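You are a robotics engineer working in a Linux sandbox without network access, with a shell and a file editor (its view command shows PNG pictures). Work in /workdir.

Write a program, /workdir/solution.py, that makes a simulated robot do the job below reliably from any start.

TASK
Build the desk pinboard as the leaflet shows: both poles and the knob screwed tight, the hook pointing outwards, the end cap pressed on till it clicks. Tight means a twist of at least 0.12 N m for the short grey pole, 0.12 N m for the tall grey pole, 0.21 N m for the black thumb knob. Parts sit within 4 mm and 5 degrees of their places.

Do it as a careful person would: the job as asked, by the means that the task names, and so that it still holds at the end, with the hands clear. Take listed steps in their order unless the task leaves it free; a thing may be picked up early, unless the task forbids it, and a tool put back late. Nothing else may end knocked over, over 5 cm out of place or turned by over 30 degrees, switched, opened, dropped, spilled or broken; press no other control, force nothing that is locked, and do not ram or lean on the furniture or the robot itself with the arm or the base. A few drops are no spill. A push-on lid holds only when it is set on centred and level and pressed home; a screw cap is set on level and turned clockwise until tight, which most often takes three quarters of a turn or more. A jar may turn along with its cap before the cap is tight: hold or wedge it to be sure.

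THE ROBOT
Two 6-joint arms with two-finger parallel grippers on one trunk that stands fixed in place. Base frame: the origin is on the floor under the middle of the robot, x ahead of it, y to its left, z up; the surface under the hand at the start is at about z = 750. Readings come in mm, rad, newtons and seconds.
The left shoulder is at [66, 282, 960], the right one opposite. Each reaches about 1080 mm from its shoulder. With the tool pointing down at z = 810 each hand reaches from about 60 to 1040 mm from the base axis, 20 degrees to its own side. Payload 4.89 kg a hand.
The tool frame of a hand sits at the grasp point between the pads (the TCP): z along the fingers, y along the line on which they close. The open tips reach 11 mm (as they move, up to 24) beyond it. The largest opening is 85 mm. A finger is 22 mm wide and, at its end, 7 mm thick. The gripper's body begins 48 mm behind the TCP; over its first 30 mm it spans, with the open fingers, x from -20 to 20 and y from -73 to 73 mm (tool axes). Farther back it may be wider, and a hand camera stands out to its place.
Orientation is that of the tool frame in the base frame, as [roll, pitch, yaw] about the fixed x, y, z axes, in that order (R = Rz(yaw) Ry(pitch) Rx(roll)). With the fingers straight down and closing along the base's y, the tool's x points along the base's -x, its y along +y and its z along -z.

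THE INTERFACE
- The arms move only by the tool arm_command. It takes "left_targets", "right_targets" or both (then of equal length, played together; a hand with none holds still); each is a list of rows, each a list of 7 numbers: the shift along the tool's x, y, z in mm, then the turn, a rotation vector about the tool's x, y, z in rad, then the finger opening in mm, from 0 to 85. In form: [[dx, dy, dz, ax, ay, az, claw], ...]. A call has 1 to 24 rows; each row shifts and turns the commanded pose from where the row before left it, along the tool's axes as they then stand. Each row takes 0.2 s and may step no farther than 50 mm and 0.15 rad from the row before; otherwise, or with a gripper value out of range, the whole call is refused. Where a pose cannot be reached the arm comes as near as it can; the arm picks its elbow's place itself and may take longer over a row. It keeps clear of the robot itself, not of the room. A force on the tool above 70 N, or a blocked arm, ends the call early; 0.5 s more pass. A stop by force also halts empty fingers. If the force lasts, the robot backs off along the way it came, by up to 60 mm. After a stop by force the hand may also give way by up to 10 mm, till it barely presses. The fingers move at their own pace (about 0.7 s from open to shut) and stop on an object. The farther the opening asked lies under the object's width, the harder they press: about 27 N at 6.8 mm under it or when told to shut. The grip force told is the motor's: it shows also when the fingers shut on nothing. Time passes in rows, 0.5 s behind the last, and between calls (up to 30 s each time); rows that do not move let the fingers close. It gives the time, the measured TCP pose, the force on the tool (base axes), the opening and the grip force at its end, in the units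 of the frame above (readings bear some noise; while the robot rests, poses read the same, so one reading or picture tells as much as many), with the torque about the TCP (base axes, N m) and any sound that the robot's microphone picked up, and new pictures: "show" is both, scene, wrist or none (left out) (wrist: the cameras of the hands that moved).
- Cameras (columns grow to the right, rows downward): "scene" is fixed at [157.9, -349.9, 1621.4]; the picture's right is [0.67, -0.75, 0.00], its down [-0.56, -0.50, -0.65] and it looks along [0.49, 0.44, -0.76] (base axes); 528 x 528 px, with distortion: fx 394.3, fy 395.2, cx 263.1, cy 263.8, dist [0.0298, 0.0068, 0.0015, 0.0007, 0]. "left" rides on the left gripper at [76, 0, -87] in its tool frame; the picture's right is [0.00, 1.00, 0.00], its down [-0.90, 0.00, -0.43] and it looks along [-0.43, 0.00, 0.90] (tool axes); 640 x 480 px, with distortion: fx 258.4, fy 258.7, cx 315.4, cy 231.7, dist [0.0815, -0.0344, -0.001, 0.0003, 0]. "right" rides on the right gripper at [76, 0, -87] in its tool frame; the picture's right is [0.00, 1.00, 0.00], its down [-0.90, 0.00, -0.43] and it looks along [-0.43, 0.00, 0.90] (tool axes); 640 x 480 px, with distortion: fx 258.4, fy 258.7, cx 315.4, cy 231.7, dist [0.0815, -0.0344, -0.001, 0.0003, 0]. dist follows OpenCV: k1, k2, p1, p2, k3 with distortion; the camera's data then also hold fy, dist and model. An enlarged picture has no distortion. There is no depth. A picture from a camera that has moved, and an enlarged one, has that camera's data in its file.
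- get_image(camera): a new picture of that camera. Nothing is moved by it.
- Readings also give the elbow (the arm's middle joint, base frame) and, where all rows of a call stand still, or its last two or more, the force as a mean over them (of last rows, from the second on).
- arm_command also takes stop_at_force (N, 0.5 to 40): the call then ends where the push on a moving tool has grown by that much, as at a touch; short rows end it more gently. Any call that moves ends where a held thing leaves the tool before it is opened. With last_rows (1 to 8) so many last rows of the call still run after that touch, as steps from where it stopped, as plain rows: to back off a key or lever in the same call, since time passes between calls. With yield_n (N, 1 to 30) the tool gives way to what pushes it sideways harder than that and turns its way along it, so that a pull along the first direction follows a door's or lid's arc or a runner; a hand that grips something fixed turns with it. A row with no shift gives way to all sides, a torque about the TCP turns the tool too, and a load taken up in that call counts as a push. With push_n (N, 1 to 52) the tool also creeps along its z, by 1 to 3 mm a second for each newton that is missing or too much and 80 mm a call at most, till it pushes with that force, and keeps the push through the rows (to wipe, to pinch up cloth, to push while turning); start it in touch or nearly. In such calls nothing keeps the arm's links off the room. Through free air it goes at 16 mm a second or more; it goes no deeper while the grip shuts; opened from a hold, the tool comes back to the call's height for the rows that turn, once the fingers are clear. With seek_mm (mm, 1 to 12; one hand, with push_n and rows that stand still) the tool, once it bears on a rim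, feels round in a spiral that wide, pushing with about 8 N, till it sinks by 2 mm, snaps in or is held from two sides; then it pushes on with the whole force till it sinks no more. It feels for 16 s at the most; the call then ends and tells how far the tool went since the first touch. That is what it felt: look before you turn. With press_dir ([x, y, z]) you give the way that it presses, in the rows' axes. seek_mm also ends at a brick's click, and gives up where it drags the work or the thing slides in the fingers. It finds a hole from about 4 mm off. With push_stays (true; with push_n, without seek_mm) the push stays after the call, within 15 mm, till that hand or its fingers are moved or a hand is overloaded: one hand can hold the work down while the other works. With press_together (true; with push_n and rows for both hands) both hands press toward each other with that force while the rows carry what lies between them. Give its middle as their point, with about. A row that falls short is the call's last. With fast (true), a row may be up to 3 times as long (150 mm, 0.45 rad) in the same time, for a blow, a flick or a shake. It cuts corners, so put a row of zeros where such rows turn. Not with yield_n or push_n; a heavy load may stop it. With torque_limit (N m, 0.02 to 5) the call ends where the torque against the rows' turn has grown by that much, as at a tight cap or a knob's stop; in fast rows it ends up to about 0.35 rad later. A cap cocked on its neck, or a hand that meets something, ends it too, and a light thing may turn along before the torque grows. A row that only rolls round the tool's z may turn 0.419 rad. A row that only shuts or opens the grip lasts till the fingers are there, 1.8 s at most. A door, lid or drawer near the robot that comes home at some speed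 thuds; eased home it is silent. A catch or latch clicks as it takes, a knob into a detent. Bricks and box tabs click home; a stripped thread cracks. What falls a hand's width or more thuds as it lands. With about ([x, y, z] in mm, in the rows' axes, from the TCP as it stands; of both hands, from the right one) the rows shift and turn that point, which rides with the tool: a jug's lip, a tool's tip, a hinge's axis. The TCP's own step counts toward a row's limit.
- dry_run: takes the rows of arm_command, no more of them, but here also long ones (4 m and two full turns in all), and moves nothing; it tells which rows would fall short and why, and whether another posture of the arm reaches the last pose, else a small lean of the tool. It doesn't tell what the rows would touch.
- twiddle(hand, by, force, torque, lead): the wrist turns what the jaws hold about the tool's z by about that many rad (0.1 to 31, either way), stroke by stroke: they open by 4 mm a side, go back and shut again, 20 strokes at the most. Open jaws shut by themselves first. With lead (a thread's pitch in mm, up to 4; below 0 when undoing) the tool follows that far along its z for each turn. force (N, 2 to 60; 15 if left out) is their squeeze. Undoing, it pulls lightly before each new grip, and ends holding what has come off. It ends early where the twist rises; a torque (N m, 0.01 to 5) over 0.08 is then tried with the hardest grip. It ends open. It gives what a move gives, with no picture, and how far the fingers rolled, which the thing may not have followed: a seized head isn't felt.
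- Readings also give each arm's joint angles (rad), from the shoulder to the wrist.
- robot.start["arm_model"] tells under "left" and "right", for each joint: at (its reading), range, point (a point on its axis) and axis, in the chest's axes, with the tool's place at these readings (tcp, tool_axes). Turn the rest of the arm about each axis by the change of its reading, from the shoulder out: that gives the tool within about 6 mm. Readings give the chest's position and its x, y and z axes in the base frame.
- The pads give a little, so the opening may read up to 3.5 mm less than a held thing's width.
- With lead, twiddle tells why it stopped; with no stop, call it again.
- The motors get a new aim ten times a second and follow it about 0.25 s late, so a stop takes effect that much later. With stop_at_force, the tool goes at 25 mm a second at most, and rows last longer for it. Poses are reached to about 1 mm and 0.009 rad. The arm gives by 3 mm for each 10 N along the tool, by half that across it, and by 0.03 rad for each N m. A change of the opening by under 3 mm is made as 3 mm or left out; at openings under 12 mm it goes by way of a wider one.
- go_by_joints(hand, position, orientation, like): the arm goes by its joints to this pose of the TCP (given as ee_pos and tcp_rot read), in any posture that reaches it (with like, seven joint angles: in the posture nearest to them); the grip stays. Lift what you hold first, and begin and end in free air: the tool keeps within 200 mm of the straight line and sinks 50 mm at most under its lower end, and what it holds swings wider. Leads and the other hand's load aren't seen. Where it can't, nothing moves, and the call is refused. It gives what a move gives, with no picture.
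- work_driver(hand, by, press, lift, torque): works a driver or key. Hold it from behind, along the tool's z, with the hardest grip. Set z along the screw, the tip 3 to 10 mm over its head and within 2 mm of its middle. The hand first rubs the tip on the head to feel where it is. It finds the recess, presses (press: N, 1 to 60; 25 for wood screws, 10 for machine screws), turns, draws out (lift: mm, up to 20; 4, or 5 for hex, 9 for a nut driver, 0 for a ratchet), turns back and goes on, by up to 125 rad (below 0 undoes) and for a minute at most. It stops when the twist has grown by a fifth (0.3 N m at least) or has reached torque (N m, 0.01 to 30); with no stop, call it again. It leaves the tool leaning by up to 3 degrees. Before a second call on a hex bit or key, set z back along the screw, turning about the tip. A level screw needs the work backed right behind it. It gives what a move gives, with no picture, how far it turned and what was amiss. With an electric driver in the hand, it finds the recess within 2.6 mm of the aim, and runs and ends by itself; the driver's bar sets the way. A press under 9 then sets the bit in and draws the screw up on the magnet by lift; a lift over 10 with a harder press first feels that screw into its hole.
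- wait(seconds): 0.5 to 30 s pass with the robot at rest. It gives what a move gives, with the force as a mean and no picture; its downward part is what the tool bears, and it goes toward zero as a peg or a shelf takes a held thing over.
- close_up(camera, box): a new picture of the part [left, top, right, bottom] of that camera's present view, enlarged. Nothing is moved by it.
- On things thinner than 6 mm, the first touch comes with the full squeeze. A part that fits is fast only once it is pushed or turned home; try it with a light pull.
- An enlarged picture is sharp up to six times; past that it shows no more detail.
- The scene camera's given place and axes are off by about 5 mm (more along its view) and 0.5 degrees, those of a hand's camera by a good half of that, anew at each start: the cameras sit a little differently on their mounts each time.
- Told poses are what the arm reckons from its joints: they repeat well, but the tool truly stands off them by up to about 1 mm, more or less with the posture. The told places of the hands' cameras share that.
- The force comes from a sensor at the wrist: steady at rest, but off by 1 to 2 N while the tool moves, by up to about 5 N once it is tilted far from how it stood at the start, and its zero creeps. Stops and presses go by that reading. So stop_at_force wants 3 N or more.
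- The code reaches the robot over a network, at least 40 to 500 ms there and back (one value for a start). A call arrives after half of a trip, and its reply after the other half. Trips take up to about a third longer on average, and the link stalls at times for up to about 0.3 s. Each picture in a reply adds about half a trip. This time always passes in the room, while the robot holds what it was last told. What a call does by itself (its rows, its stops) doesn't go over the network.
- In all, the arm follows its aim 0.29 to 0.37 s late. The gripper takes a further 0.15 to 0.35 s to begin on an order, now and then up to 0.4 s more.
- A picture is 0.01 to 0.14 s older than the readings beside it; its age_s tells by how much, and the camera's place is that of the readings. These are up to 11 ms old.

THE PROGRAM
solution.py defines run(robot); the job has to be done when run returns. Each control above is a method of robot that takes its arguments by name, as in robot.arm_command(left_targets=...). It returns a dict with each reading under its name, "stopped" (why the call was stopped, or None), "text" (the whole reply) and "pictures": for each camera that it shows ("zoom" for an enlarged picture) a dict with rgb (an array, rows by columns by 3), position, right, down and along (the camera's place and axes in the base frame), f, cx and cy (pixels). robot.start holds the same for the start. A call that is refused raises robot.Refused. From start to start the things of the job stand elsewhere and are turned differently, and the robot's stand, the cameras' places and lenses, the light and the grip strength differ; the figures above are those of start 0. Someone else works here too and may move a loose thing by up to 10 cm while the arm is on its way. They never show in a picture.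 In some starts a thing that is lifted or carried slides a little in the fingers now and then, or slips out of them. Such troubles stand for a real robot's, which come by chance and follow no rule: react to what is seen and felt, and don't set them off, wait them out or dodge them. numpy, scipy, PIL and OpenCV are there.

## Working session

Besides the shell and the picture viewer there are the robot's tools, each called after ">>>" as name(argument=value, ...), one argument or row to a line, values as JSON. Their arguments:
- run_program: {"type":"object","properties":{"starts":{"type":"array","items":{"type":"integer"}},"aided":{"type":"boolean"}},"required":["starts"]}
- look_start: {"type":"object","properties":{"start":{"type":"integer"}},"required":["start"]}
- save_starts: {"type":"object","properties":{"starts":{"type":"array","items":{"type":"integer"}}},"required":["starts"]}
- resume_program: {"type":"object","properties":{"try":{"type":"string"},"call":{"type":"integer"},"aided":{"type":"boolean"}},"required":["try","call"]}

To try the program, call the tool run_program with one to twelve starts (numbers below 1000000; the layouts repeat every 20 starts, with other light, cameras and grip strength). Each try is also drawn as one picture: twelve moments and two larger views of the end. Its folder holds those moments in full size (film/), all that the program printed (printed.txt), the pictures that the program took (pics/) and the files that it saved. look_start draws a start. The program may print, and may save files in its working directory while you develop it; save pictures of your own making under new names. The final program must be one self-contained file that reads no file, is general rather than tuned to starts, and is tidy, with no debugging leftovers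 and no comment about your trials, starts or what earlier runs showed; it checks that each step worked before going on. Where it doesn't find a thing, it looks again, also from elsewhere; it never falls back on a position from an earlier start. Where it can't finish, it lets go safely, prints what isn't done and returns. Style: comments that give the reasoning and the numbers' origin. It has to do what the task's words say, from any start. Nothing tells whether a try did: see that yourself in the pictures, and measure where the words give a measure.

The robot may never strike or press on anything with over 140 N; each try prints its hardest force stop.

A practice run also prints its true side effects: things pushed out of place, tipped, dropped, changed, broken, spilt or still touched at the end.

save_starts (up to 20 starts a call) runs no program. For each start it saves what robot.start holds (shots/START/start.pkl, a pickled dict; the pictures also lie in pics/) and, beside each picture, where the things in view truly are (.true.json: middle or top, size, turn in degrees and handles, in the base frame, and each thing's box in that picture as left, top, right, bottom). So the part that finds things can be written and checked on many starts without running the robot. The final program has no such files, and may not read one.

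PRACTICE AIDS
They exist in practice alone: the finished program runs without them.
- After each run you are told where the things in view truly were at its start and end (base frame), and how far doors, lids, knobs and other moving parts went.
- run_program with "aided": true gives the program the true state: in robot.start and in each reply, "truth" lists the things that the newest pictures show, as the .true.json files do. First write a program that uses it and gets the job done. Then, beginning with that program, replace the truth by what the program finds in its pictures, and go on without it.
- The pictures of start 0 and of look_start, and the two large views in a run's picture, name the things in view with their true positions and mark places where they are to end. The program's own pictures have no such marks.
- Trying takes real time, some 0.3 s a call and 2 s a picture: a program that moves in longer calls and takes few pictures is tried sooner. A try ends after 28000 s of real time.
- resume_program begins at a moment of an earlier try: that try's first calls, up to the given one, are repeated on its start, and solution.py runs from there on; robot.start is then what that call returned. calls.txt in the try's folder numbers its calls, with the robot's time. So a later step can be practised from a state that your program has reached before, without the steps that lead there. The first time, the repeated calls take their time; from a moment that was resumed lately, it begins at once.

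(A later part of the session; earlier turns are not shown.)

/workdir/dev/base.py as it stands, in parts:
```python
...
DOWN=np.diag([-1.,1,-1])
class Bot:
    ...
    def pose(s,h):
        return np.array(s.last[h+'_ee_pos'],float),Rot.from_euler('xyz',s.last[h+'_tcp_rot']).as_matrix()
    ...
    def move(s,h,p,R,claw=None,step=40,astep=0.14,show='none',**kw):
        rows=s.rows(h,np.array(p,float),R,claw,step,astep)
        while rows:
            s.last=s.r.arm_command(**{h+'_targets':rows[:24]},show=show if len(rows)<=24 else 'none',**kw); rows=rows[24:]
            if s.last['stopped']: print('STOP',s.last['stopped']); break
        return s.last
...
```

>>> run_program(
  starts=[0,1,2,3,4,5,6,7,8,9],
  aided=true,
)

```text
start 0: the program ran to its end; ended at 61 s after 36 calls; force stops 0; side effects: none; picture: runs/005_start0/film.png
truly, at the start (base frame, mm): pinboard base middle [666.0, -25.0, 765.0], turned -89.0 degrees; pen ledge middle [519.0, 93.0, 760.0], turned -87.0 degrees; pink felt panel middle [776.0, 353.0, 816.0], turned -89.0 degrees; headset hook middle [889.0, 271.0, 761.0], turned 86.0 degrees; purple spacer middle [492.0, -196.0, 772.0], turned 110.0 degrees; small maple shelf middle [565.0, 354.0, 761.0], turned -70.0 degrees; teal pen cup middle [641.0, 504.0, 781.0], turned -143.0 degrees; short grey pole middle [654.0, -265.0, 828.0], turned -85.0 degrees; tall grey pole middle [660.0, -328.0, 857.0], turned -85.0 degrees; cream end cap middle [561.0, -156.0, 760.0], turned -77.0 degrees; black thumb knob middle [505.0, -131.0, 760.0], turned 168.0 degrees; pinboard leaflet middle [817.0, -101.0, 895.0], turned -92.0 degrees; pole block middle [657.0, -297.0, 768.0], turned -85.0 degrees; yellow card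 pack middle [700.0, -485.0, 760.0], turned -6.0 degrees; panel rest middle [776.0, 353.0, 764.0], turned -89.0 degrees; board wiper middle [560.0, -485.0, 760.0], turned 4.0 degrees
truly, at the end (base frame, mm): pinboard base middle [666.0, -25.0, 765.0], turned -89.0 degrees; pen ledge middle [519.0, 93.0, 760.0], turned -87.0 degrees; pink felt panel middle [776.0, 353.0, 816.0], turned -89.0 degrees; headset hook middle [889.0, 271.0, 761.0], turned 86.0 degrees; purple spacer middle [492.0, -196.0, 772.0], turned 110.0 degrees; small maple shelf middle [565.0, 354.0, 761.0], turned -70.0 degrees; teal pen cup middle [641.0, 504.0, 781.0], turned -143.0 degrees; short grey pole middle [654.0, -265.0, 828.0], turned -85.0 degrees; tall grey pole middle [660.0, -328.0, 857.0], turned -85.0 degrees; cream end cap middle [561.0, -156.0, 760.0], turned -77.0 degrees; black thumb knob middle [505.0, -131.0, 760.0], turned 168.0 degrees
left [-0.1 -0.9  0. ] [3.142, -0.003, -3.138]
left [-0.1  0.2  0.1] [3.142, -0.003, -3.138]
left [-0.1  0.2  0.1] [-3.141, -0.004, 3.136]
left [ 0.1 -0.4 -0.1] [-3.142, 0.009, -3.136]
right [-0.3 -0.4  0.2] [-3.136, 0.0, 3.14]
right [0.2 0.3 0.2] [3.136, 0.007, 3.14]
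right [-0.5 -0.5  0.2] [-3.14, 0.0, 3.14]
right [0.3 0.3 0.2] [-3.14, 0.0, 3.14]

start 1: the program ran to its end; ended at 76 s after 36 calls; force stops 0; side effects: none; picture: runs/005_start1/film.png
truly, at the start (base frame, mm): pinboard base middle [550.0, 164.0, 765.0], turned -92.0 degrees; pen ledge middle [433.0, 171.0, 760.0], turned -89.0 degrees; pink felt panel middle [557.0, 499.0, 816.0], turned -95.0 degrees; headset hook middle [453.0, 614.0, 761.0], turned 72.0 degrees; purple spacer middle [644.0, 120.0, 772.0], turned 165.0 degrees; small maple shelf middle [406.0, 452.0, 761.0], turned -50.0 degrees; teal pen cup middle [722.0, 462.0, 781.0], turned -172.0 degrees; short grey pole middle [517.0, -201.0, 828.0], turned -70.0 degrees; tall grey pole middle [539.0, -261.0, 857.0], turned -70.0 degrees; cream end cap middle [562.0, -44.0, 760.0], turned 51.0 degrees; black thumb knob middle [547.0, -110.0, 760.0], turned 5.0 degrees; pole block middle [528.0, -231.0, 768.0], turned -70.0 degrees; pinboard leaflet middle [759.0, 40.0, 895.0], turned -90.0 degrees; panel rest middle [557.0, 499.0, 764.0], turned -95.0 degrees; yellow card pack middle [600.0, -385.0, 760.0], turned -6.0 degrees; board wiper middle [460.0, -385.0, 760.0], turned 4.0 degrees
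truly, at the end (base frame, mm): pinboard base middle [550.0, 164.0, 765.0], turned -92.0 degrees; pen ledge middle [433.0, 171.0, 760.0], turned -89.0 degrees; pink felt panel middle [557.0, 499.0, 816.0], turned -95.0 degrees; headset hook middle [453.0, 614.0, 761.0], turned 72.0 degrees; purple spacer middle [644.0, 120.0, 772.0], turned 165.0 degrees; small maple shelf middle [406.0, 452.0, 761.0], turned -50.0 degrees; teal pen cup middle [722.0, 462.0, 781.0], turned -172.0 degrees; short grey pole middle [517.0, -201.0, 828.0], turned -70.0 degrees; tall grey pole middle [539.0, -261.0, 857.0], turned -70.0 degrees; cream end cap middle [562.0, -44.0, 760.0], turned 51.0 degrees; black thumb knob middle [547.0, -110.0, 760.0], turned 5.0 degrees; board wiper middle [460.0, -385.0, 760.0], turned 4.0 degrees
left [-0.6  0.   0.2] [3.137, 0.005, 3.138]
left [ 0.3 -0.3 -0.7] [-3.14, -0.004, -3.138]
left [0.6 0.7 0.5] [-3.14, -0.004, -3.138]
left [-0.3 -0.2 -0.2] [3.138, 0.009, 3.137]
right [-0.3  0.1 -0.5] [-3.136, 0.0, -3.14]
right [-0.2  0.1  0.6] [3.136, 0.004, -3.139]
right [-0.1  0.1 -0.1] [-3.138, 0.0, 3.135]
right [ 0.5 -0.4 -0.2] [-3.139, 0.0, -3.14]

start 2: the program ran to its end; ended at 57 s after 36 calls; force stops 0; side effects: none; picture: runs/005_start2/film.png
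truly, at the start (base frame, mm): pinboard base middle [570.0, 43.0, 765.0], turned -90.0 degrees; pen ledge middle [408.0, 71.0, 760.0], turned -90.0 degrees; pink felt panel middle [699.0, 357.0, 816.0], turned -93.0 degrees; headset hook middle [611.0, 403.0, 761.0], turned -129.0 degrees; purple spacer middle [721.0, -380.0, 772.0], turned -80.0 degrees; small maple shelf middle [453.0, 311.0, 761.0], turned 16.0 degrees; teal pen cup middle [588.0, 490.0, 781.0], turned -78.0 degrees; short grey pole middle [558.0, -287.0, 828.0], turned -97.0 degrees; tall grey pole middle [550.0, -351.0, 857.0], turned -97.0 degrees; cream end cap middle [574.0, -160.0, 760.0], turned -55.0 degrees; black thumb knob middle [489.0, -167.0, 760.0], turned 169.0 degrees; pinboard leaflet middle [739.0, -115.0, 895.0], turned -90.0 degrees; pole block middle [554.0, -319.0, 768.0], turned -97.0 degrees; panel rest middle [699.0, 357.0, 764.0], turned -93.0 degrees; yellow card pack middle [600.0, -485.0, 760.0], turned -6.0 degrees; board wiper middle [460.0, -485.0, 760.0], turned 4.0 degrees
truly, at the end (base frame, mm): pinboard base middle [570.0, 43.0, 765.0], turned -90.0 degrees; pen ledge middle [408.0, 71.0, 760.0], turned -90.0 degrees; pink felt panel middle [699.0, 357.0, 816.0], turned -93.0 degrees; headset hook middle [611.0, 403.0, 761.0], turned -129.0 degrees; purple spacer middle [721.0, -380.0, 772.0], turned -80.0 degrees; small maple shelf middle [453.0, 311.0, 761.0], turned 16.0 degrees; teal pen cup middle [588.0, 490.0, 781.0], turned -78.0 degrees; short grey pole middle [558.0, -287.0, 828.0], turned -97.0 degrees; tall grey pole middle [550.0, -351.0, 857.0], turned -97.0 degrees; cream end cap middle [574.0, -160.0, 760.0], turned -55.0 degrees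; black thumb knob middle [489.0, -167.0, 760.0], turned 169.0 degrees; board wiper middle [460.0, -485.0, 760.0], turned 4.0 degrees
left [ 0.3 -0.1 -1.2] [3.135, -0.002, -3.136]
left [ 0.2 -0.4  0. ] [3.138, -0.002, 3.138]
left [ 0.6  0.9 -0.1] [-3.135, 0.002, 3.138]
left [-0.2 -0.2  0.5] [3.139, 0.002, -3.136]
right [ 0.5  0.8 -0.3] [-3.136, 0.0, 3.136]
right [-0.2 -0.1 -0.2] [-3.14, 0.002, 3.137]
right [-0.2 -0.2 -0.2] [-3.14, 0.001, -3.138]
right [ 0.5 -0.6  0. ] [3.14, -0.007, -3.138]

start 3: the program ran to its end; ended at 61 s after 36 calls; force stops 0; side effects: none; picture: runs/005_start3/film.png
truly, at the start (base frame, mm): pinboard base middle [689.0, -26.0, 765.0], turned -80.0 degrees; pen ledge middle [530.0, -53.0, 760.0], turned -84.0 degrees; pink felt panel middle [748.0, 347.0, 816.0], turned -100.0 degrees; headset hook middle [549.0, 497.0, 761.0], turned -86.0 degrees; purple spacer middle [548.0, -284.0, 772.0], turned -7.0 degrees; small maple shelf middle [573.0, 361.0, 761.0], turned 63.0 degrees; teal pen cup middle [872.0, 237.0, 781.0], turned 176.0 degrees; short grey pole middle [685.0, -263.0, 828.0], turned -90.0 degrees; tall grey pole middle [685.0, -327.0, 857.0], turned -90.0 degrees; cream end cap middle [578.0, -332.0, 760.0], turned -85.0 degrees; black thumb knob middle [756.0, -368.0, 760.0], turned 64.0 degrees; pole block middle [685.0, -295.0, 768.0], turned -90.0 degrees; yellow card pack middle [700.0, -485.0, 760.0], turned -6.0 degrees; board wiper middle [560.0, -485.0, 760.0], turned 4.0 degrees; brown kit box lid flap middle [640.0, -582.0, 751.0], turned to 0.0 degrees (shut 90.0, open 0.0); kit box leaflet middle [861.0, -680.0, 895.0], turned -90.0 degrees
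truly, at the end (base frame, mm): pinboard base middle [689.0, -26.0, 765.0], turned -80.0 degrees; pen ledge middle [530.0, -53.0, 760.0], turned -84.0 degrees; pink felt panel middle [748.0, 347.0, 816.0], turned -100.0 degrees; headset hook middle [549.0, 497.0, 761.0], turned -86.0 degrees; purple spacer middle [548.0, -284.0, 772.0], turned -7.0 degrees; small maple shelf middle [573.0, 361.0, 761.0], turned 63.0 degrees; teal pen cup middle [872.0, 237.0, 781.0], turned 176.0 degrees; short grey pole middle [685.0, -263.0, 828.0], turned -90.0 degrees; tall grey pole middle [685.0, -327.0, 857.0], turned -90.0 degrees; cream end cap middle [578.0, -332.0, 760.0], turned -85.0 degrees; black thumb knob middle [756.0, -368.0, 760.0], turned 64.0 degrees
truly, parts that move: brown kit box lid flap turns from 90 (shut) to 0 (open) degrees: 0 at the start, 0 to 0 on the way, 0 at the end
left [ 0.   0.2 -0.7] [3.138, 0.0, 3.142]
left [1.  0.3 0.5] [3.141, 0.0, 3.141]
left [ 0.  -0.4 -0.1] [3.141, 0.0, 3.141]
left [ 0.  -0.4 -0.4] [3.141, 0.0, 3.141]
right [-1.   0.5 -0.3] [-3.141, 0.0, 3.138]
right [ 0.3 -0.7  0.8] [3.14, 0.002, -3.135]
right [ 0.   0.3 -0.1] [-3.135, 0.002, 3.138]
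right [ 0.2  0.2 -0.1] [3.14, -0.007, 3.138]

start 4: the program ran to its end; ended at 75 s after 36 calls; force stops 0; side effects: none; picture: runs/005_start4/film.png
truly, at the start (base frame, mm): pinboard base middle [766.0, 142.0, 765.0], turned -87.0 degrees; pen ledge middle [623.0, 181.0, 760.0], turned 96.0 degrees; pink felt panel middle [932.0, 429.0, 816.0], turned -96.0 degrees; headset hook middle [668.0, 553.0, 761.0], turned 7.0 degrees; purple spacer middle [636.0, -39.0, 772.0], turned -50.0 degrees; small maple shelf middle [671.0, 423.0, 761.0], turned -81.0 degrees; teal pen cup middle [787.0, 543.0, 781.0], turned 108.0 degrees; short grey pole middle [789.0, -104.0, 828.0], turned -75.0 degrees; tall grey pole middle [806.0, -166.0, 857.0], turned -75.0 degrees; cream end cap middle [708.0, -155.0, 760.0], turned 85.0 degrees; black thumb knob middle [727.0, -274.0, 760.0], turned 68.0 degrees; panel rest middle [932.0, 429.0, 764.0], turned -96.0 degrees; pinboard leaflet middle [947.0, 42.0, 895.0], turned -94.0 degrees; board wiper middle [660.0, -385.0, 760.0], turned 4.0 degrees; pole block middle [798.0, -135.0, 768.0], turned -75.0 degrees
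truly, at the end (base frame, mm): pinboard base middle [766.0, 142.0, 765.0], turned -87.0 degrees; pen ledge middle [623.0, 181.0, 760.0], turned 96.0 degrees; pink felt panel middle [932.0, 429.0, 816.0], turned -96.0 degrees; headset hook middle [668.0, 553.0, 761.0], turned 7.0 degrees; purple spacer middle [636.0, -39.0, 772.0], turned -50.0 degrees; small maple shelf middle [671.0, 423.0, 761.0], turned -81.0 degrees; teal pen cup middle [787.0, 543.0, 781.0], turned 108.0 degrees; short grey pole middle [789.0, -104.0, 828.0], turned -75.0 degrees; tall grey pole middle [806.0, -166.0, 857.0], turned -75.0 degrees; cream end cap middle [708.0, -155.0, 760.0], turned 85.0 degrees; black thumb knob middle [727.0, -274.0, 760.0], turned 68.0 degrees
left [ 0.5 -0.3 -0.1] [3.138, 0.0, -3.138]
left [-0.4  0.6  0. ] [3.141, 0.0, -3.138]
left [-0.4 -0.7  0. ] [3.142, 0.0, 3.136]
left [0.3 0.1 0. ] [-3.142, 0.0, -3.138]
right [-0.3  0.4 -0.3] [-3.138, 0.0, -3.136]
right [ 0.   0.1 -0.6] [-3.14, -0.002, 3.136]
right [-0.1  0.1  0.6] [3.136, 0.005, 3.137]
right [ 0.9 -0.5  0.6] [-3.14, -0.002, -3.136]

start 5: the program ran to its end; ended at 69 s after 36 calls; force stops 0; side effects: none; picture: runs/005_start5/film.png
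truly, at the start (base frame, mm): pinboard base middle [648.0, 74.0, 765.0], turned -90.0 degrees; pen ledge middle [529.0, 60.0, 760.0], turned -87.0 degrees; pink felt panel middle [828.0, 332.0, 816.0], turned -95.0 degrees; headset hook middle [690.0, 345.0, 761.0], turned -104.0 degrees; purple spacer middle [737.0, -130.0, 772.0], turned 174.0 degrees; small maple shelf middle [537.0, 348.0, 761.0], turned -10.0 degrees; teal pen cup middle [550.0, 510.0, 781.0], turned 102.0 degrees; short grey pole middle [679.0, -260.0, 828.0], turned -77.0 degrees; tall grey pole middle [693.0, -323.0, 857.0], turned -77.0 degrees; cream end cap middle [550.0, -348.0, 760.0], turned -154.0 degrees; black thumb knob middle [570.0, -160.0, 760.0], turned -142.0 degrees; pole block middle [686.0, -291.0, 768.0], turned -77.0 degrees; panel rest middle [828.0, 332.0, 764.0], turned -95.0 degrees; pinboard leaflet middle [845.0, -133.0, 895.0], turned -91.0 degrees; board wiper middle [560.0, -485.0, 760.0], turned 4.0 degrees; yellow card pack middle [700.0, -485.0, 760.0], turned -6.0 degrees
truly, at the end (base frame, mm): pinboard base middle [648.0, 74.0, 765.0], turned -90.0 degrees; pen ledge middle [529.0, 60.0, 760.0], turned -87.0 degrees; pink felt panel middle [828.0, 332.0, 816.0], turned -95.0 degrees; headset hook middle [690.0, 345.0, 761.0], turned -104.0 degrees; purple spacer middle [737.0, -130.0, 772.0], turned 174.0 degrees; small maple shelf middle [537.0, 348.0, 761.0], turned -10.0 degrees; teal pen cup middle [550.0, 510.0, 781.0], turned 102.0 degrees; short grey pole middle [679.0, -260.0, 828.0], turned -77.0 degrees; tall grey pole middle [693.0, -323.0, 857.0], turned -77.0 degrees; cream end cap middle [550.0, -348.0, 760.0], turned -154.0 degrees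; black thumb knob middle [570.0, -160.0, 760.0], turned -142.0 degrees
left [ 0.2 -0.4 -0.4] [3.138, 0.005, 3.141]
left [-0.8  0.7  0.9] [-3.138, -0.002, 3.141]
left [ 0.   0.  -0.1] [-3.138, -0.002, 3.141]
left [-0.1  0.   0. ] [3.136, 0.002, 3.141]
right [-0.5  0.4 -1.5] [-3.135, 0.0, -3.136]
right [ 0.3 -0.4  0.8] [3.137, -0.002, 3.138]
right [-0.6  0.1 -0.2] [3.14, 0.005, 3.138]
right [ 0.1 -0.3 -0.4] [-3.14, -0.007, -3.136]

start 6: the program ran to its end; ended at 60 s after 36 calls; force stops 0; side effects: none; picture: runs/005_start6/film.png
truly, at the start (base frame, mm): pinboard base middle [712.0, 50.0, 765.0], turned -90.0 degrees; pen ledge middle [578.0, 48.0, 760.0], turned 96.0 degrees; pink felt panel middle [853.0, 366.0, 816.0], turned -72.0 degrees; headset hook middle [723.0, 323.0, 761.0], turned -151.0 degrees; purple spacer middle [803.0, 0.0, 772.0], turned -37.0 degrees; small maple shelf middle [690.0, 435.0, 761.0], turned -1.0 degrees; teal pen cup middle [621.0, 295.0, 781.0], turned 83.0 degrees; short grey pole middle [781.0, -305.0, 828.0], turned -93.0 degrees; tall grey pole middle [778.0, -369.0, 857.0], turned -93.0 degrees; cream end cap middle [713.0, -159.0, 760.0], turned 71.0 degrees; black thumb knob middle [714.0, -212.0, 760.0], turned -16.0 degrees; pole block middle [779.0, -337.0, 768.0], turned -93.0 degrees; pinboard leaflet middle [909.0, -60.0, 895.0], turned -90.0 degrees; yellow card pack middle [750.0, -485.0, 760.0], turned -6.0 degrees; board wiper middle [610.0, -485.0, 760.0], turned 4.0 degrees; panel rest middle [853.0, 366.0, 764.0], turned -72.0 degrees
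truly, at the end (base frame, mm): pinboard base middle [712.0, 50.0, 765.0], turned -90.0 degrees; pen ledge middle [578.0, 48.0, 760.0], turned 96.0 degrees; pink felt panel middle [853.0, 366.0, 816.0], turned -72.0 degrees; headset hook middle [723.0, 323.0, 761.0], turned -151.0 degrees; purple spacer middle [803.0, 0.0, 772.0], turned -37.0 degrees; small maple shelf middle [690.0, 435.0, 761.0], turned -1.0 degrees; teal pen cup middle [621.0, 295.0, 781.0], turned 83.0 degrees; short grey pole middle [781.0, -305.0, 828.0], turned -93.0 degrees; tall grey pole middle [778.0, -369.0, 857.0], turned -93.0 degrees; cream end cap middle [713.0, -159.0, 760.0], turned 71.0 degrees; black thumb knob middle [714.0, -212.0, 760.0], turned -16.0 degrees
truly, parts that move: brown kit box lid flap turns from 90 (shut) to 0 (open) degrees: 0 at the start, 0 to 0 on the way, 0 at the end
left [ 0.8 -0.7 -0.2] [3.137, 0.002, -3.136]
left [-0.3  0.9 -0.1] [-3.138, -0.002, 3.14]
left [ 0.5 -0.4  0.3] [-3.138, -0.002, 3.14]
left [-0.5 -0.6 -0.2] [3.136, 0.0, 3.14]
right [ 0.   0.6 -0.1] [-3.138, 0.002, 3.14]
right [-0.1 -0.2  0.1] [-3.141, -0.007, 3.14]
right [-0.1 -0.4  0.1] [-3.138, 0.002, -3.135]
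right [-0.1  0.7  0. ] [3.134, 0.004, 3.14]

start 7: the program ran to its end; ended at 69 s after 36 calls; force stops 0; side effects: none; picture: runs/005_start7/film.png
truly, at the start (base frame, mm): pinboard base middle [761.0, 55.0, 765.0], turned -86.0 degrees; pen ledge middle [624.0, 85.0, 760.0], turned -91.0 degrees; pink felt panel middle [922.0, 345.0, 816.0], turned -93.0 degrees; headset hook middle [754.0, 451.0, 761.0], turned 95.0 degrees; purple spacer middle [703.0, -386.0, 772.0], turned 61.0 degrees; small maple shelf middle [604.0, 352.0, 761.0], turned 29.0 degrees; teal pen cup middle [664.0, 513.0, 781.0], turned -123.0 degrees; short grey pole middle [671.0, -177.0, 828.0], turned -95.0 degrees; tall grey pole middle [665.0, -240.0, 857.0], turned -95.0 degrees; cream end cap middle [592.0, -174.0, 760.0], turned -146.0 degrees; black thumb knob middle [586.0, -230.0, 760.0], turned 89.0 degrees; pole block middle [668.0, -209.0, 768.0], turned -95.0 degrees; board wiper middle [660.0, -485.0, 760.0], turned 4.0 degrees
truly, at the end (base frame, mm): pinboard base middle [761.0, 55.0, 765.0], turned -86.0 degrees; pen ledge middle [624.0, 85.0, 760.0], turned -91.0 degrees; pink felt panel middle [922.0, 345.0, 816.0], turned -93.0 degrees; headset hook middle [754.0, 451.0, 761.0], turned 95.0 degrees; purple spacer middle [703.0, -386.0, 772.0], turned 61.0 degrees; small maple shelf middle [604.0, 352.0, 761.0], turned 29.0 degrees; teal pen cup middle [664.0, 513.0, 781.0], turned -123.0 degrees; short grey pole middle [671.0, -177.0, 828.0], turned -95.0 degrees; tall grey pole middle [665.0, -240.0, 857.0], turned -95.0 degrees; cream end cap middle [592.0, -174.0, 760.0], turned -146.0 degrees; black thumb knob middle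 [586.0, -230.0, 760.0], turned 89.0 degrees
left [-0.1 -0.1 -0.1] [3.133, 0.004, 3.14]
left [ 0.3  0.8 -0.3] [-3.14, 0.0, -3.136]
left [ 0.  -0.2 -0.2] [-3.14, 0.0, 3.14]
left [ 0.  -0.2 -0.2] [-3.14, 0.0, 3.14]
right [-0.4 -0.1 -1.2] [-3.135, -0.003, 3.14]
right [0.4 0.5 1. ] [3.138, 0.0, -3.137]
right [ 0.1 -0.8 -0.5] [3.138, 0.0, 3.138]
right [0.3 0.1 0.3] [-3.136, -0.001, 3.138]

start 8: the program ran to its end; ended at 60 s after 36 calls; force stops 0; side effects: none; picture: runs/005_start8/film.png
truly, at the start (base frame, mm): pinboard base middle [645.0, 57.0, 765.0], turned 102.0 degrees; pen ledge middle [482.0, 99.0, 760.0], turned -88.0 degrees; pink felt panel middle [707.0, 412.0, 816.0], turned -80.0 degrees; headset hook middle [499.0, 496.0, 761.0], turned -21.0 degrees; purple spacer middle [480.0, -167.0, 772.0], turned 9.0 degrees; small maple shelf middle [513.0, 389.0, 761.0], turned 92.0 degrees; teal pen cup middle [588.0, 563.0, 781.0], turned 67.0 degrees; short grey pole middle [550.0, -203.0, 828.0], turned -90.0 degrees; tall grey pole middle [550.0, -267.0, 857.0], turned -90.0 degrees; cream end cap middle [490.0, -105.0, 760.0], turned 178.0 degrees; black thumb knob middle [596.0, -345.0, 760.0], turned 98.0 degrees; pole block middle [550.0, -235.0, 768.0], turned -90.0 degrees; panel rest middle [707.0, 412.0, 764.0], turned -80.0 degrees; pinboard leaflet middle [809.0, -10.0, 895.0], turned -90.0 degrees; board wiper middle [510.0, -435.0, 760.0], turned 4.0 degrees
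truly, at the end (base frame, mm): pinboard base middle [645.0, 57.0, 765.0], turned 102.0 degrees; pen ledge middle [482.0, 99.0, 760.0], turned -88.0 degrees; pink felt panel middle [707.0, 412.0, 816.0], turned -80.0 degrees; headset hook middle [499.0, 496.0, 761.0], turned -21.0 degrees; purple spacer middle [480.0, -167.0, 772.0], turned 9.0 degrees; small maple shelf middle [513.0, 389.0, 761.0], turned 92.0 degrees; teal pen cup middle [588.0, 563.0, 781.0], turned 67.0 degrees; short grey pole middle [550.0, -203.0, 828.0], turned -90.0 degrees; tall grey pole middle [550.0, -267.0, 857.0], turned -90.0 degrees; cream end cap middle [490.0, -105.0, 760.0], turned 178.0 degrees; black thumb knob middle [596.0, -345.0, 760.0], turned 98.0 degrees; board wiper middle [510.0, -435.0, 760.0], turned 4.0 degrees
left [-0.4  0.3  0.1] [-3.14, 0.003, -3.14]
left [ 1.  -0.2  0.3] [-3.14, -0.005, -3.14]
left [-0.5  0.3  0. ] [3.138, 0.004, 3.136]
left [-0.5  0.3 -0.2] [-3.136, 0.0, -3.136]
right [-0.4  1.  -1. ] [-3.138, 0.003, 3.14]
right [ 0.6 -0.8  0.4] [-3.14, 0.003, 3.14]
right [-0.3  0.2  0.7] [3.14, -0.005, 3.139]
right [-0.5  0.5 -0.2] [-3.14, 0.002, -3.135]

start 9: the program ran to its end; ended at 75 s after 36 calls; force stops 0; side effects: none; picture: runs/005_start9/film.png
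truly, at the start (base frame, mm): pinboard base middle [659.0, 45.0, 765.0], turned -89.0 degrees; pen ledge middle [517.0, 31.0, 760.0], turned -90.0 degrees; pink felt panel middle [817.0, 330.0, 816.0], turned -99.0 degrees; headset hook middle [713.0, 322.0, 761.0], turned -106.0 degrees; purple spacer middle [688.0, -183.0, 772.0], turned 112.0 degrees; small maple shelf middle [556.0, 386.0, 761.0], turned 83.0 degrees; teal pen cup middle [628.0, 499.0, 781.0], turned 46.0 degrees; short grey pole middle [701.0, -290.0, 828.0], turned -93.0 degrees; tall grey pole middle [698.0, -354.0, 857.0], turned -93.0 degrees; cream end cap middle [488.0, -193.0, 760.0], turned 104.0 degrees; black thumb knob middle [501.0, -397.0, 760.0], turned 160.0 degrees; pole block middle [700.0, -322.0, 768.0], turned -93.0 degrees; yellow card pack middle [700.0, -485.0, 760.0], turned -6.0 degrees; pinboard leaflet middle [843.0, -152.0, 895.0], turned -91.0 degrees; board wiper middle [560.0, -485.0, 760.0], turned 4.0 degrees; panel rest middle [817.0, 330.0, 764.0], turned -99.0 degrees
truly, at the end (base frame, mm): pinboard base middle [659.0, 45.0, 765.0], turned -89.0 degrees; pen ledge middle [517.0, 31.0, 760.0], turned -90.0 degrees; pink felt panel middle [817.0, 330.0, 816.0], turned -99.0 degrees; headset hook middle [713.0, 322.0, 761.0], turned -106.0 degrees; purple spacer middle [688.0, -183.0, 772.0], turned 112.0 degrees; small maple shelf middle [556.0, 386.0, 761.0], turned 83.0 degrees; teal pen cup middle [628.0, 499.0, 781.0], turned 46.0 degrees; short grey pole middle [701.0, -290.0, 828.0], turned -93.0 degrees; tall grey pole middle [698.0, -354.0, 857.0], turned -93.0 degrees; cream end cap middle [488.0, -193.0, 760.0], turned 104.0 degrees; black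 thumb knob middle [501.0, -397.0, 760.0], turned 160.0 degrees
truly, parts that move: brown kit box lid flap turns from 90 (shut) to 0 (open) degrees: 0 at the start, 0 to 0 on the way, 0 at the end
left [ 0.2 -0.8  0.2] [3.14, 0.002, -3.141]
left [-0.5  0.5  0.3] [3.138, -0.005, 3.14]
left [-0.1 -0.2 -1. ] [-3.14, 0.002, 3.14]
left [0.8 0.5 0.2] [-3.14, 0.002, 3.14]
right [ 0.   0.7 -1.1] [-3.136, -0.002, 3.14]
right [ 0.3 -0.8  0.4] [-3.14, -0.002, 3.14]
right [-0.1  0.5  0.3] [3.137, 0.004, -3.135]
right [-0.5 -0.2  0.3] [-3.14, -0.002, 3.14]
```

```bash
cd /workdir; cat dev/base.py > solution.py; cat >> solution.py <<'E'
def run(robot):
    b=Bot(robot); h='right'
    b.move(h,[650,-100,1000],DOWN)
    f=open('log.txt','w')
    def go(tag,rows,**kw):
        b.last=robot.arm_command(right_targets=rows,**kw); p,R=b.pose(h)
        print(tag,np.round(p-[650,-100,1000],1),np.round(1000*Rot.from_matrix(R@DOWN.T).as_rotvec()),b.last['right_joint angles'],b.last['t'],b.last['right_ft_force'],file=f)
    for i in range(3): go('zero',[[0,0,0,0,0,0,85]])
    for i in range(12): go('x.2',[[-.2,0,0,0,0,0,85]])
    for i in range(6): go('x-.2',[[.2,0,0,0,0,0,85]])
    for i in range(8): go('z1',[[0,0,1,0,0,0,85]])
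    for i in range(8): go('rx',[[0,0,0,.001,0,0,85]])
    for i in range(3):
        go('up',[[0,0,-20,0,0,0,85]]); go('dn',[[0,0,20,0,0,0,85]])
    for i in range(3):
        go('upslow',[[0,0,-2,0,0,0,85]]*10); go('dnslow',[[0,0,2,0,0,0,85]]*10)
    for i in range(3):
        go('upsf',[[0,0,-2,0,0,0,85]]*10,stop_at_force=10); go('dnsf',[[0,0,2,0,0,0,85]]*10,stop_at_force=10)
    for i in range(2): go('zero',[[0,0,0,0,0,0,85]]*10)
    for w in (60,40,20,16,10,0,85):
        go(f'w{w}',[[0,0,0,0,0,0,w]]); print(b.last['right_gripper_width'],b.last['right_gripper_force'],file=f)
        robot.get_image(camera='right')
    f.close()
E
```

```text
(no output)
```

>>> run_program(
  starts=[12],
)

```text
start 12: the program ran to its end; ended at 118 s after 72 calls; force stops 0; side effects: none; picture: runs/006_start12/film.png
truly, at the start (base frame, mm): pinboard base middle [716.0, 30.0, 765.0], turned -93.0 degrees; pen ledge middle [586.0, 33.0, 760.0], turned -90.0 degrees; pink felt panel middle [806.0, 375.0, 816.0], turned -90.0 degrees; headset hook middle [887.0, 148.0, 761.0], turned 124.0 degrees; purple spacer middle [809.0, 14.0, 772.0], turned 76.0 degrees; small maple shelf middle [604.0, 295.0, 761.0], turned -112.0 degrees; teal pen cup middle [722.0, 292.0, 781.0], turned 81.0 degrees; short grey pole middle [689.0, -295.0, 828.0], turned -92.0 degrees; tall grey pole middle [687.0, -359.0, 857.0], turned -92.0 degrees; cream end cap middle [542.0, -158.0, 760.0], turned -4.0 degrees; black thumb knob middle [559.0, -316.0, 760.0], turned 68.0 degrees; pole block middle [688.0, -327.0, 768.0], turned -92.0 degrees; panel rest middle [806.0, 375.0, 764.0], turned -90.0 degrees; pinboard leaflet middle [908.0, -135.0, 895.0], turned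 -90.0 degrees
truly, at the end (base frame, mm): pinboard base middle [716.0, 30.0, 765.0], turned -93.0 degrees; pen ledge middle [586.0, 33.0, 760.0], turned -90.0 degrees; pink felt panel middle [806.0, 375.0, 816.0], turned -90.0 degrees; headset hook middle [887.0, 148.0, 761.0], turned 124.0 degrees; purple spacer middle [809.0, 14.0, 772.0], turned 76.0 degrees; small maple shelf middle [604.0, 295.0, 761.0], turned -112.0 degrees; teal pen cup middle [722.0, 292.0, 781.0], turned 81.0 degrees; short grey pole middle [689.0, -295.0, 828.0], turned -92.0 degrees; tall grey pole middle [687.0, -359.0, 857.0], turned -92.0 degrees; cream end cap middle [542.0, -158.0, 760.0], turned -4.0 degrees; black thumb knob middle [559.0, -316.0, 760.0], turned 68.0 degrees; pinboard leaflet middle [908.0, -135.0, 895.0], turned -90.0 degrees; pole block middle [688.0, -327.0, 768.0], turned -92.0 degrees; panel rest middle [806.0, 375.0, 764.0], turned -90.0 degrees
```

```bash
cd /workdir; cat runs/006_start12/log.txt
```

```text
zero [-0.5  0.   0.2] [2. 0. 0.] [0.295, 0.435, 0.0, 1.403, 1.838, 1.569, 0.297] 3.2 [0.0, 0.5, 1.1]
zero [-0.5  0.   0.2] [2. 0. 0.] [0.295, 0.435, 0.0, 1.403, 1.838, 1.569, 0.297] 4.5 [-0.3, 0.7, 0.8]
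zero [-0.5  0.   0.2] [2. 0. 0.] [0.295, 0.435, 0.0, 1.403, 1.838, 1.569, 0.297] 5.8 [-0.5, 0.3, 1.1]
x.2 [-0.5  0.   0.2] [2. 0. 0.] [0.295, 0.435, 0.0, 1.403, 1.838, 1.569, 0.297] 7.1 [-0.3, 0.5, 0.9]
x.2 [-0.5  0.   0.2] [2. 0. 0.] [0.295, 0.435, 0.0, 1.403, 1.838, 1.569, 0.297] 8.4 [-0.2, 0.4, 1.2]
x.2 [ 0.4 -0.2  0.2] [2. 0. 0.] [0.295, 0.436, 0.0, 1.401, 1.838, 1.569, 0.295] 9.7 [-0.2, 0.5, 0.3]
x.2 [0.2 0.  0.3] [2. 0. 0.] [0.295, 0.436, 0.0, 1.401, 1.838, 1.569, 0.295] 11.0 [0.1, 0.8, 0.3]
x.2 [0.2 0.  0.3] [2. 0. 0.] [0.295, 0.436, 0.0, 1.401, 1.838, 1.569, 0.295] 12.3 [-0.3, 0.6, 0.3]
x.2 [0.2 0.  0.3] [2. 0. 0.] [0.295, 0.436, 0.0, 1.401, 1.838, 1.569, 0.295] 13.6 [0.2, 0.3, 0.3]
x.2 [ 1.1 -0.6  0.4] [2. 0. 0.] [0.295, 0.438, 0.0, 1.398, 1.836, 1.569, 0.295] 14.9 [-0.4, 0.9, 0.5]
x.2 [ 1.1 -0.6  0.4] [2. 0. 0.] [0.295, 0.438, 0.0, 1.398, 1.836, 1.569, 0.295] 16.2 [-0.7, 0.8, 0.5]
x.2 [ 1.1 -0.6  0.4] [2. 0. 0.] [0.295, 0.438, 0.0, 1.398, 1.836, 1.569, 0.295] 17.5 [-0.3, 0.6, 0.4]
x.2 [1.7 0.1 0.2] [2. 0. 0.] [0.295, 0.438, 0.0, 1.396, 1.836, 1.569, 0.295] 18.8 [-0.7, 0.1, 0.1]
x.2 [1.7 0.  0.3] [2. 0. 0.] [0.295, 0.438, 0.0, 1.396, 1.836, 1.569, 0.295] 20.2 [-0.3, 0.3, 0.3]
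x.2 [ 2.5 -0.2  0.3] [2. 0. 0.] [0.295, 0.44, 0.0, 1.395, 1.836, 1.569, 0.295] 21.5 [0.0, -0.2, 0.6]
x-.2 [ 2.2 -0.1  0.4] [2. 0. 0.] [0.295, 0.44, 0.0, 1.395, 1.834, 1.569, 0.295] 22.8 [-0.4, -0.1, 0.4]
x-.2 [ 2.2 -0.1  0.4] [2. 0. 0.] [0.295, 0.44, 0.0, 1.395, 1.834, 1.569, 0.295] 24.0 [-0.5, -0.4, 0.6]
x-.2 [ 2.2 -0.1  0.4] [2. 0. 0.] [0.295, 0.44, 0.0, 1.395, 1.834, 1.569, 0.295] 25.3 [-0.5, -0.2, 0.5]
x-.2 [1.4 0.3 0.3] [2. 0. 0.] [0.295, 0.438, 0.0, 1.398, 1.836, 1.569, 0.295] 26.6 [-0.7, 0.4, 0.2]
x-.2 [1.4 0.3 0.2] [2. 0. 0.] [0.295, 0.438, 0.0, 1.398, 1.836, 1.569, 0.295] 27.9 [-0.4, 0.3, 0.5]
x-.2 [1.4 0.3 0.3] [2. 0. 0.] [0.295, 0.438, 0.0, 1.396, 1.836, 1.569, 0.295] 29.2 [-0.6, 0.1, 0.2]
z1 [ 1.4  0.3 -0.5] [2. 0. 0.] [0.295, 0.438, 0.0, 1.398, 1.838, 1.569, 0.295] 30.6 [-0.3, -0.3, 0.2]
z1 [ 1.1  0.3 -1.8] [2. 0. 0.] [0.295, 0.44, 0.0, 1.401, 1.841, 1.569, 0.295] 31.8 [-0.7, -0.4, 0.2]
z1 [ 1.2  0.1 -2.8] [2. 0. 0.] [0.295, 0.44, 0.0, 1.403, 1.843, 1.569, 0.295] 33.1 [-0.6, -0.2, 0.7]
z1 [ 1.3  0.3 -3.9] [2. 0. 0.] [0.295, 0.442, 0.0, 1.405, 1.845, 1.569, 0.295] 34.5 [-0.8, 0.1, 0.9]
z1 [ 1.2  0.3 -5. ] [2. 0. 0.] [0.295, 0.442, 0.0, 1.407, 1.848, 1.569, 0.295] 35.7 [-1.0, 0.0, 0.8]
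z1 [ 1.1  0.2 -5.9] [2. 0. 0.] [0.295, 0.442, 0.0, 1.408, 1.85, 1.569, 0.295] 37.0 [-0.5, 0.0, 0.7]
z1 [ 1.2  0.4 -6.7] [2. 0. 0.] [0.295, 0.443, 0.0, 1.41, 1.854, 1.569, 0.295] 38.3 [-0.2, 0.4, 0.6]
z1 [ 1.2  0.2 -7.8] [2. 0. 0.] [0.295, 0.443, 0.0, 1.412, 1.855, 1.569, 0.295] 39.5 [-0.5, 0.1, 0.5]
rx [ 1.2  0.2 -7.8] [2. 0. 0.] [0.295, 0.443, 0.0, 1.412, 1.855, 1.569, 0.295] 40.9 [-0.2, -0.1, 0.6]
rx [ 1.2  0.2 -7.8] [2. 0. 0.] [0.295, 0.443, 0.0, 1.412, 1.855, 1.569, 0.295] 42.1 [-0.6, -0.1, 0.6]
rx [ 1.2  0.2 -7.8] [2. 0. 0.] [0.295, 0.443, 0.0, 1.412, 1.855, 1.569, 0.295] 43.4 [-0.4, -0.1, 0.3]
rx [ 1.2  0.2 -7.8] [2. 0. 0.] [0.295, 0.443, 0.0, 1.412, 1.855, 1.569, 0.295] 44.7 [-0.3, 0.0, 0.4]
rx [ 1.2  0.2 -7.8] [-7.  3.  1.] [0.298, 0.447, 0.0, 1.405, 1.847, 1.576, 0.298] 46.0 [-0.1, -0.6, 0.7]
rx [ 1.2  0.3 -7.8] [-7.  3.  1.] [0.298, 0.447, 0.0, 1.405, 1.847, 1.576, 0.298] 47.3 [-0.4, -0.6, 0.8]
rx [ 1.2  0.2 -7.8] [-7.  3.  1.] [0.298, 0.447, 0.0, 1.405, 1.847, 1.576, 0.298] 48.5 [-0.2, -0.3, 0.7]
rx [ 1.2  0.2 -7.8] [-7.  3.  1.] [0.298, 0.447, 0.0, 1.405, 1.847, 1.576, 0.298] 49.8 [0.0, -0.8, 0.6]
up [ 0.8  0.2 11.7] [-7.  3.  1.] [0.298, 0.435, 0.0, 1.372, 1.801, 1.576, 0.298] 51.2 [-0.2, -0.4, 0.8]
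dn [ 1.3  0.4 -7.6] [-7.  3.  1.] [0.298, 0.447, 0.0, 1.403, 1.845, 1.576, 0.298] 52.5 [-0.8, -0.6, 1.1]
up [ 1.   0.2 12.1] [-7.  3.  1.] [0.298, 0.435, 0.0, 1.37, 1.801, 1.576, 0.298] 53.7 [-0.6, -0.4, -0.1]
dn [ 1.  -0.7 -7.6] [-7.  3.  1.] [0.297, 0.445, 0.0, 1.407, 1.847, 1.576, 0.297] 55.0 [-0.5, -0.5, 0.3]
up [ 1.2  0.4 12.2] [-7.  3.  1.] [0.298, 0.435, 0.0, 1.37, 1.799, 1.576, 0.298] 56.3 [-0.7, -0.8, 0.5]
dn [ 1.2 -0.5 -7.3] [-7.  3.  1.] [0.297, 0.447, 0.0, 1.405, 1.845, 1.576, 0.297] 57.5 [0.0, -0.7, 0.2]
upslow [ 0.8 -0.1 12.3] [-7.  3.  1.] [0.297, 0.435, 0.0, 1.37, 1.799, 1.576, 0.298] 60.6 [-0.7, -0.1, 0.4]
dnslow [ 1.3 -0.3 -7.8] [-7.  3.  1.] [0.297, 0.447, 0.0, 1.405, 1.847, 1.576, 0.298] 63.7 [-0.6, -0.1, 0.9]
upslow [ 1.  -0.1 12.5] [-7.  3.  1.] [0.297, 0.435, 0.0, 1.37, 1.799, 1.576, 0.298] 66.8 [-0.3, -0.5, 0.1]
dnslow [ 1.3  0.  -7.6] [-7.  3.  1.] [0.297, 0.447, 0.0, 1.405, 1.847, 1.576, 0.298] 69.8 [-0.8, -0.4, 0.4]
upslow [ 0.7  0.1 12.5] [-7.  3.  1.] [0.298, 0.433, 0.0, 1.37, 1.799, 1.576, 0.298] 72.9 [-1.2, -0.3, -0.1]
dnslow [ 1.1  0.  -7.6] [-7.  3.  1.] [0.298, 0.447, 0.0, 1.405, 1.847, 1.576, 0.298] 76.0 [-1.2, 0.4, 0.5]
upsf [ 1.1 -0.1 12.5] [-7.  3.  1.] [0.297, 0.435, 0.0, 1.37, 1.799, 1.576, 0.298] 79.1 [-0.2, -0.3, -0.2]
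dnsf [ 1.2 -0.1 -7.8] [-7.  3.  1.] [0.297, 0.447, 0.0, 1.405, 1.847, 1.576, 0.298] 82.2 [-0.7, 0.4, -0.5]
upsf [ 1.2 -0.2 12.2] [-7.  3.  1.] [0.297, 0.435, 0.0, 1.37, 1.799, 1.576, 0.298] 85.3 [-0.4, -0.3, 0.3]
dnsf [ 1.1 -0.2 -7.3] [-7.  3.  1.] [0.297, 0.447, 0.0, 1.403, 1.845, 1.576, 0.298] 88.4 [-0.6, -0.6, 0.8]
upsf [ 1.1  0.  12.1] [-7.  3.  1.] [0.297, 0.435, 0.0, 1.37, 1.799, 1.576, 0.298] 91.6 [-1.0, -0.1, 0.1]
dnsf [ 1.4  0.1 -8.1] [-7.  3.  1.] [0.297, 0.447, 0.0, 1.405, 1.847, 1.576, 0.298] 94.7 [-0.3, 0.2, 0.3]
zero [ 1.4  0.1 -7.8] [-7.  3.  1.] [0.297, 0.447, 0.0, 1.405, 1.847, 1.576, 0.298] 97.8 [-0.6, 0.0, 0.4]
zero [ 1.4  0.1 -7.8] [-7.  3.  1.] [0.297, 0.447, 0.0, 1.405, 1.847, 1.576, 0.298] 100.9 [-0.5, -0.1, 0.5]
w60 [ 1.4  0.1 -7.8] [-7.  3.  1.] [0.297, 0.447, 0.0, 1.405, 1.847, 1.576, 0.298] 103.0 [-0.2, 0.1, 0.1]
60.5 0.2
w40 [ 1.4  0.1 -7.8] [-7.  3.  1.] [0.297, 0.447, 0.0, 1.405, 1.847, 1.576, 0.298] 105.4 [0.0, 0.2, 0.2]
40.5 0.1
w20 [ 1.4  0.1 -7.8] [-7.  3.  1.] [0.297, 0.447, 0.0, 1.405, 1.847, 1.576, 0.298] 107.6 [-0.4, 0.0, 0.1]
20.5 0.1
w16 [ 1.4  0.1 -7.8] [-7.  3.  1.] [0.297, 0.447, 0.0, 1.405, 1.847, 1.576, 0.298] 109.9 [-0.4, 0.1, 0.1]
16.5 0.0
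w10 [ 1.4  0.1 -7.8] [-7.  3.  1.] [0.297, 0.447, 0.0, 1.405, 1.847, 1.576, 0.298] 112.1 [-0.4, 0.0, -0.2]
10.5 0.1
w0 [ 1.4  0.1 -7.8] [-7.  3.  1.] [0.297, 0.447, 0.0, 1.405, 1.847, 1.576, 0.298] 114.4 [-0.3, -0.2, 0.4]
0.0 24.3
w85 [ 1.4  0.1 -7.8] [-7.  3.  1.] [0.297, 0.447, 0.0, 1.405, 1.847, 1.576, 0.298] 117.1 [-0.4, 0.0, -0.2]
85.3 0.0
```

```bash
cd /workdir
cat > dev/show.py <<'E'
import numpy as np,cv2
def mont(ims,cols,out='/workdir/pics/a.png',sc=1,flip=True):
    ims=[np.ascontiguousarray(i[::-1,::-1]) if flip else i for i in ims]
    if sc!=1: ims=[cv2.resize(i,None,fx=sc,fy=sc,interpolation=cv2.INTER_AREA) for i in ims]
    h=max(i.shape[0] for i in ims);w=max(i.shape[1] for i in ims)
    M=np.zeros((h*((len(ims)+cols-1)//cols),w*cols,3),np.uint8)
    for k,i in enumerate(ims): M[k//cols*h:k//cols*h+i.shape[0],k%cols*w:k%cols*w+i.shape[1]]=i
    cv2.imwrite(out,M[...,::-1])
E
cd dev; python3 -c "
import pickle;from show import *
ims=[]
for s in (0,1,4,7,8):
    D=pickle.load(open(f'../runs/005_start{s}/data.pkl','rb'))
    ims+=[p['rgb'] for h,p in D['survey']]
mont(ims,4,sc=.75)
"
```

```text
(no output)
```

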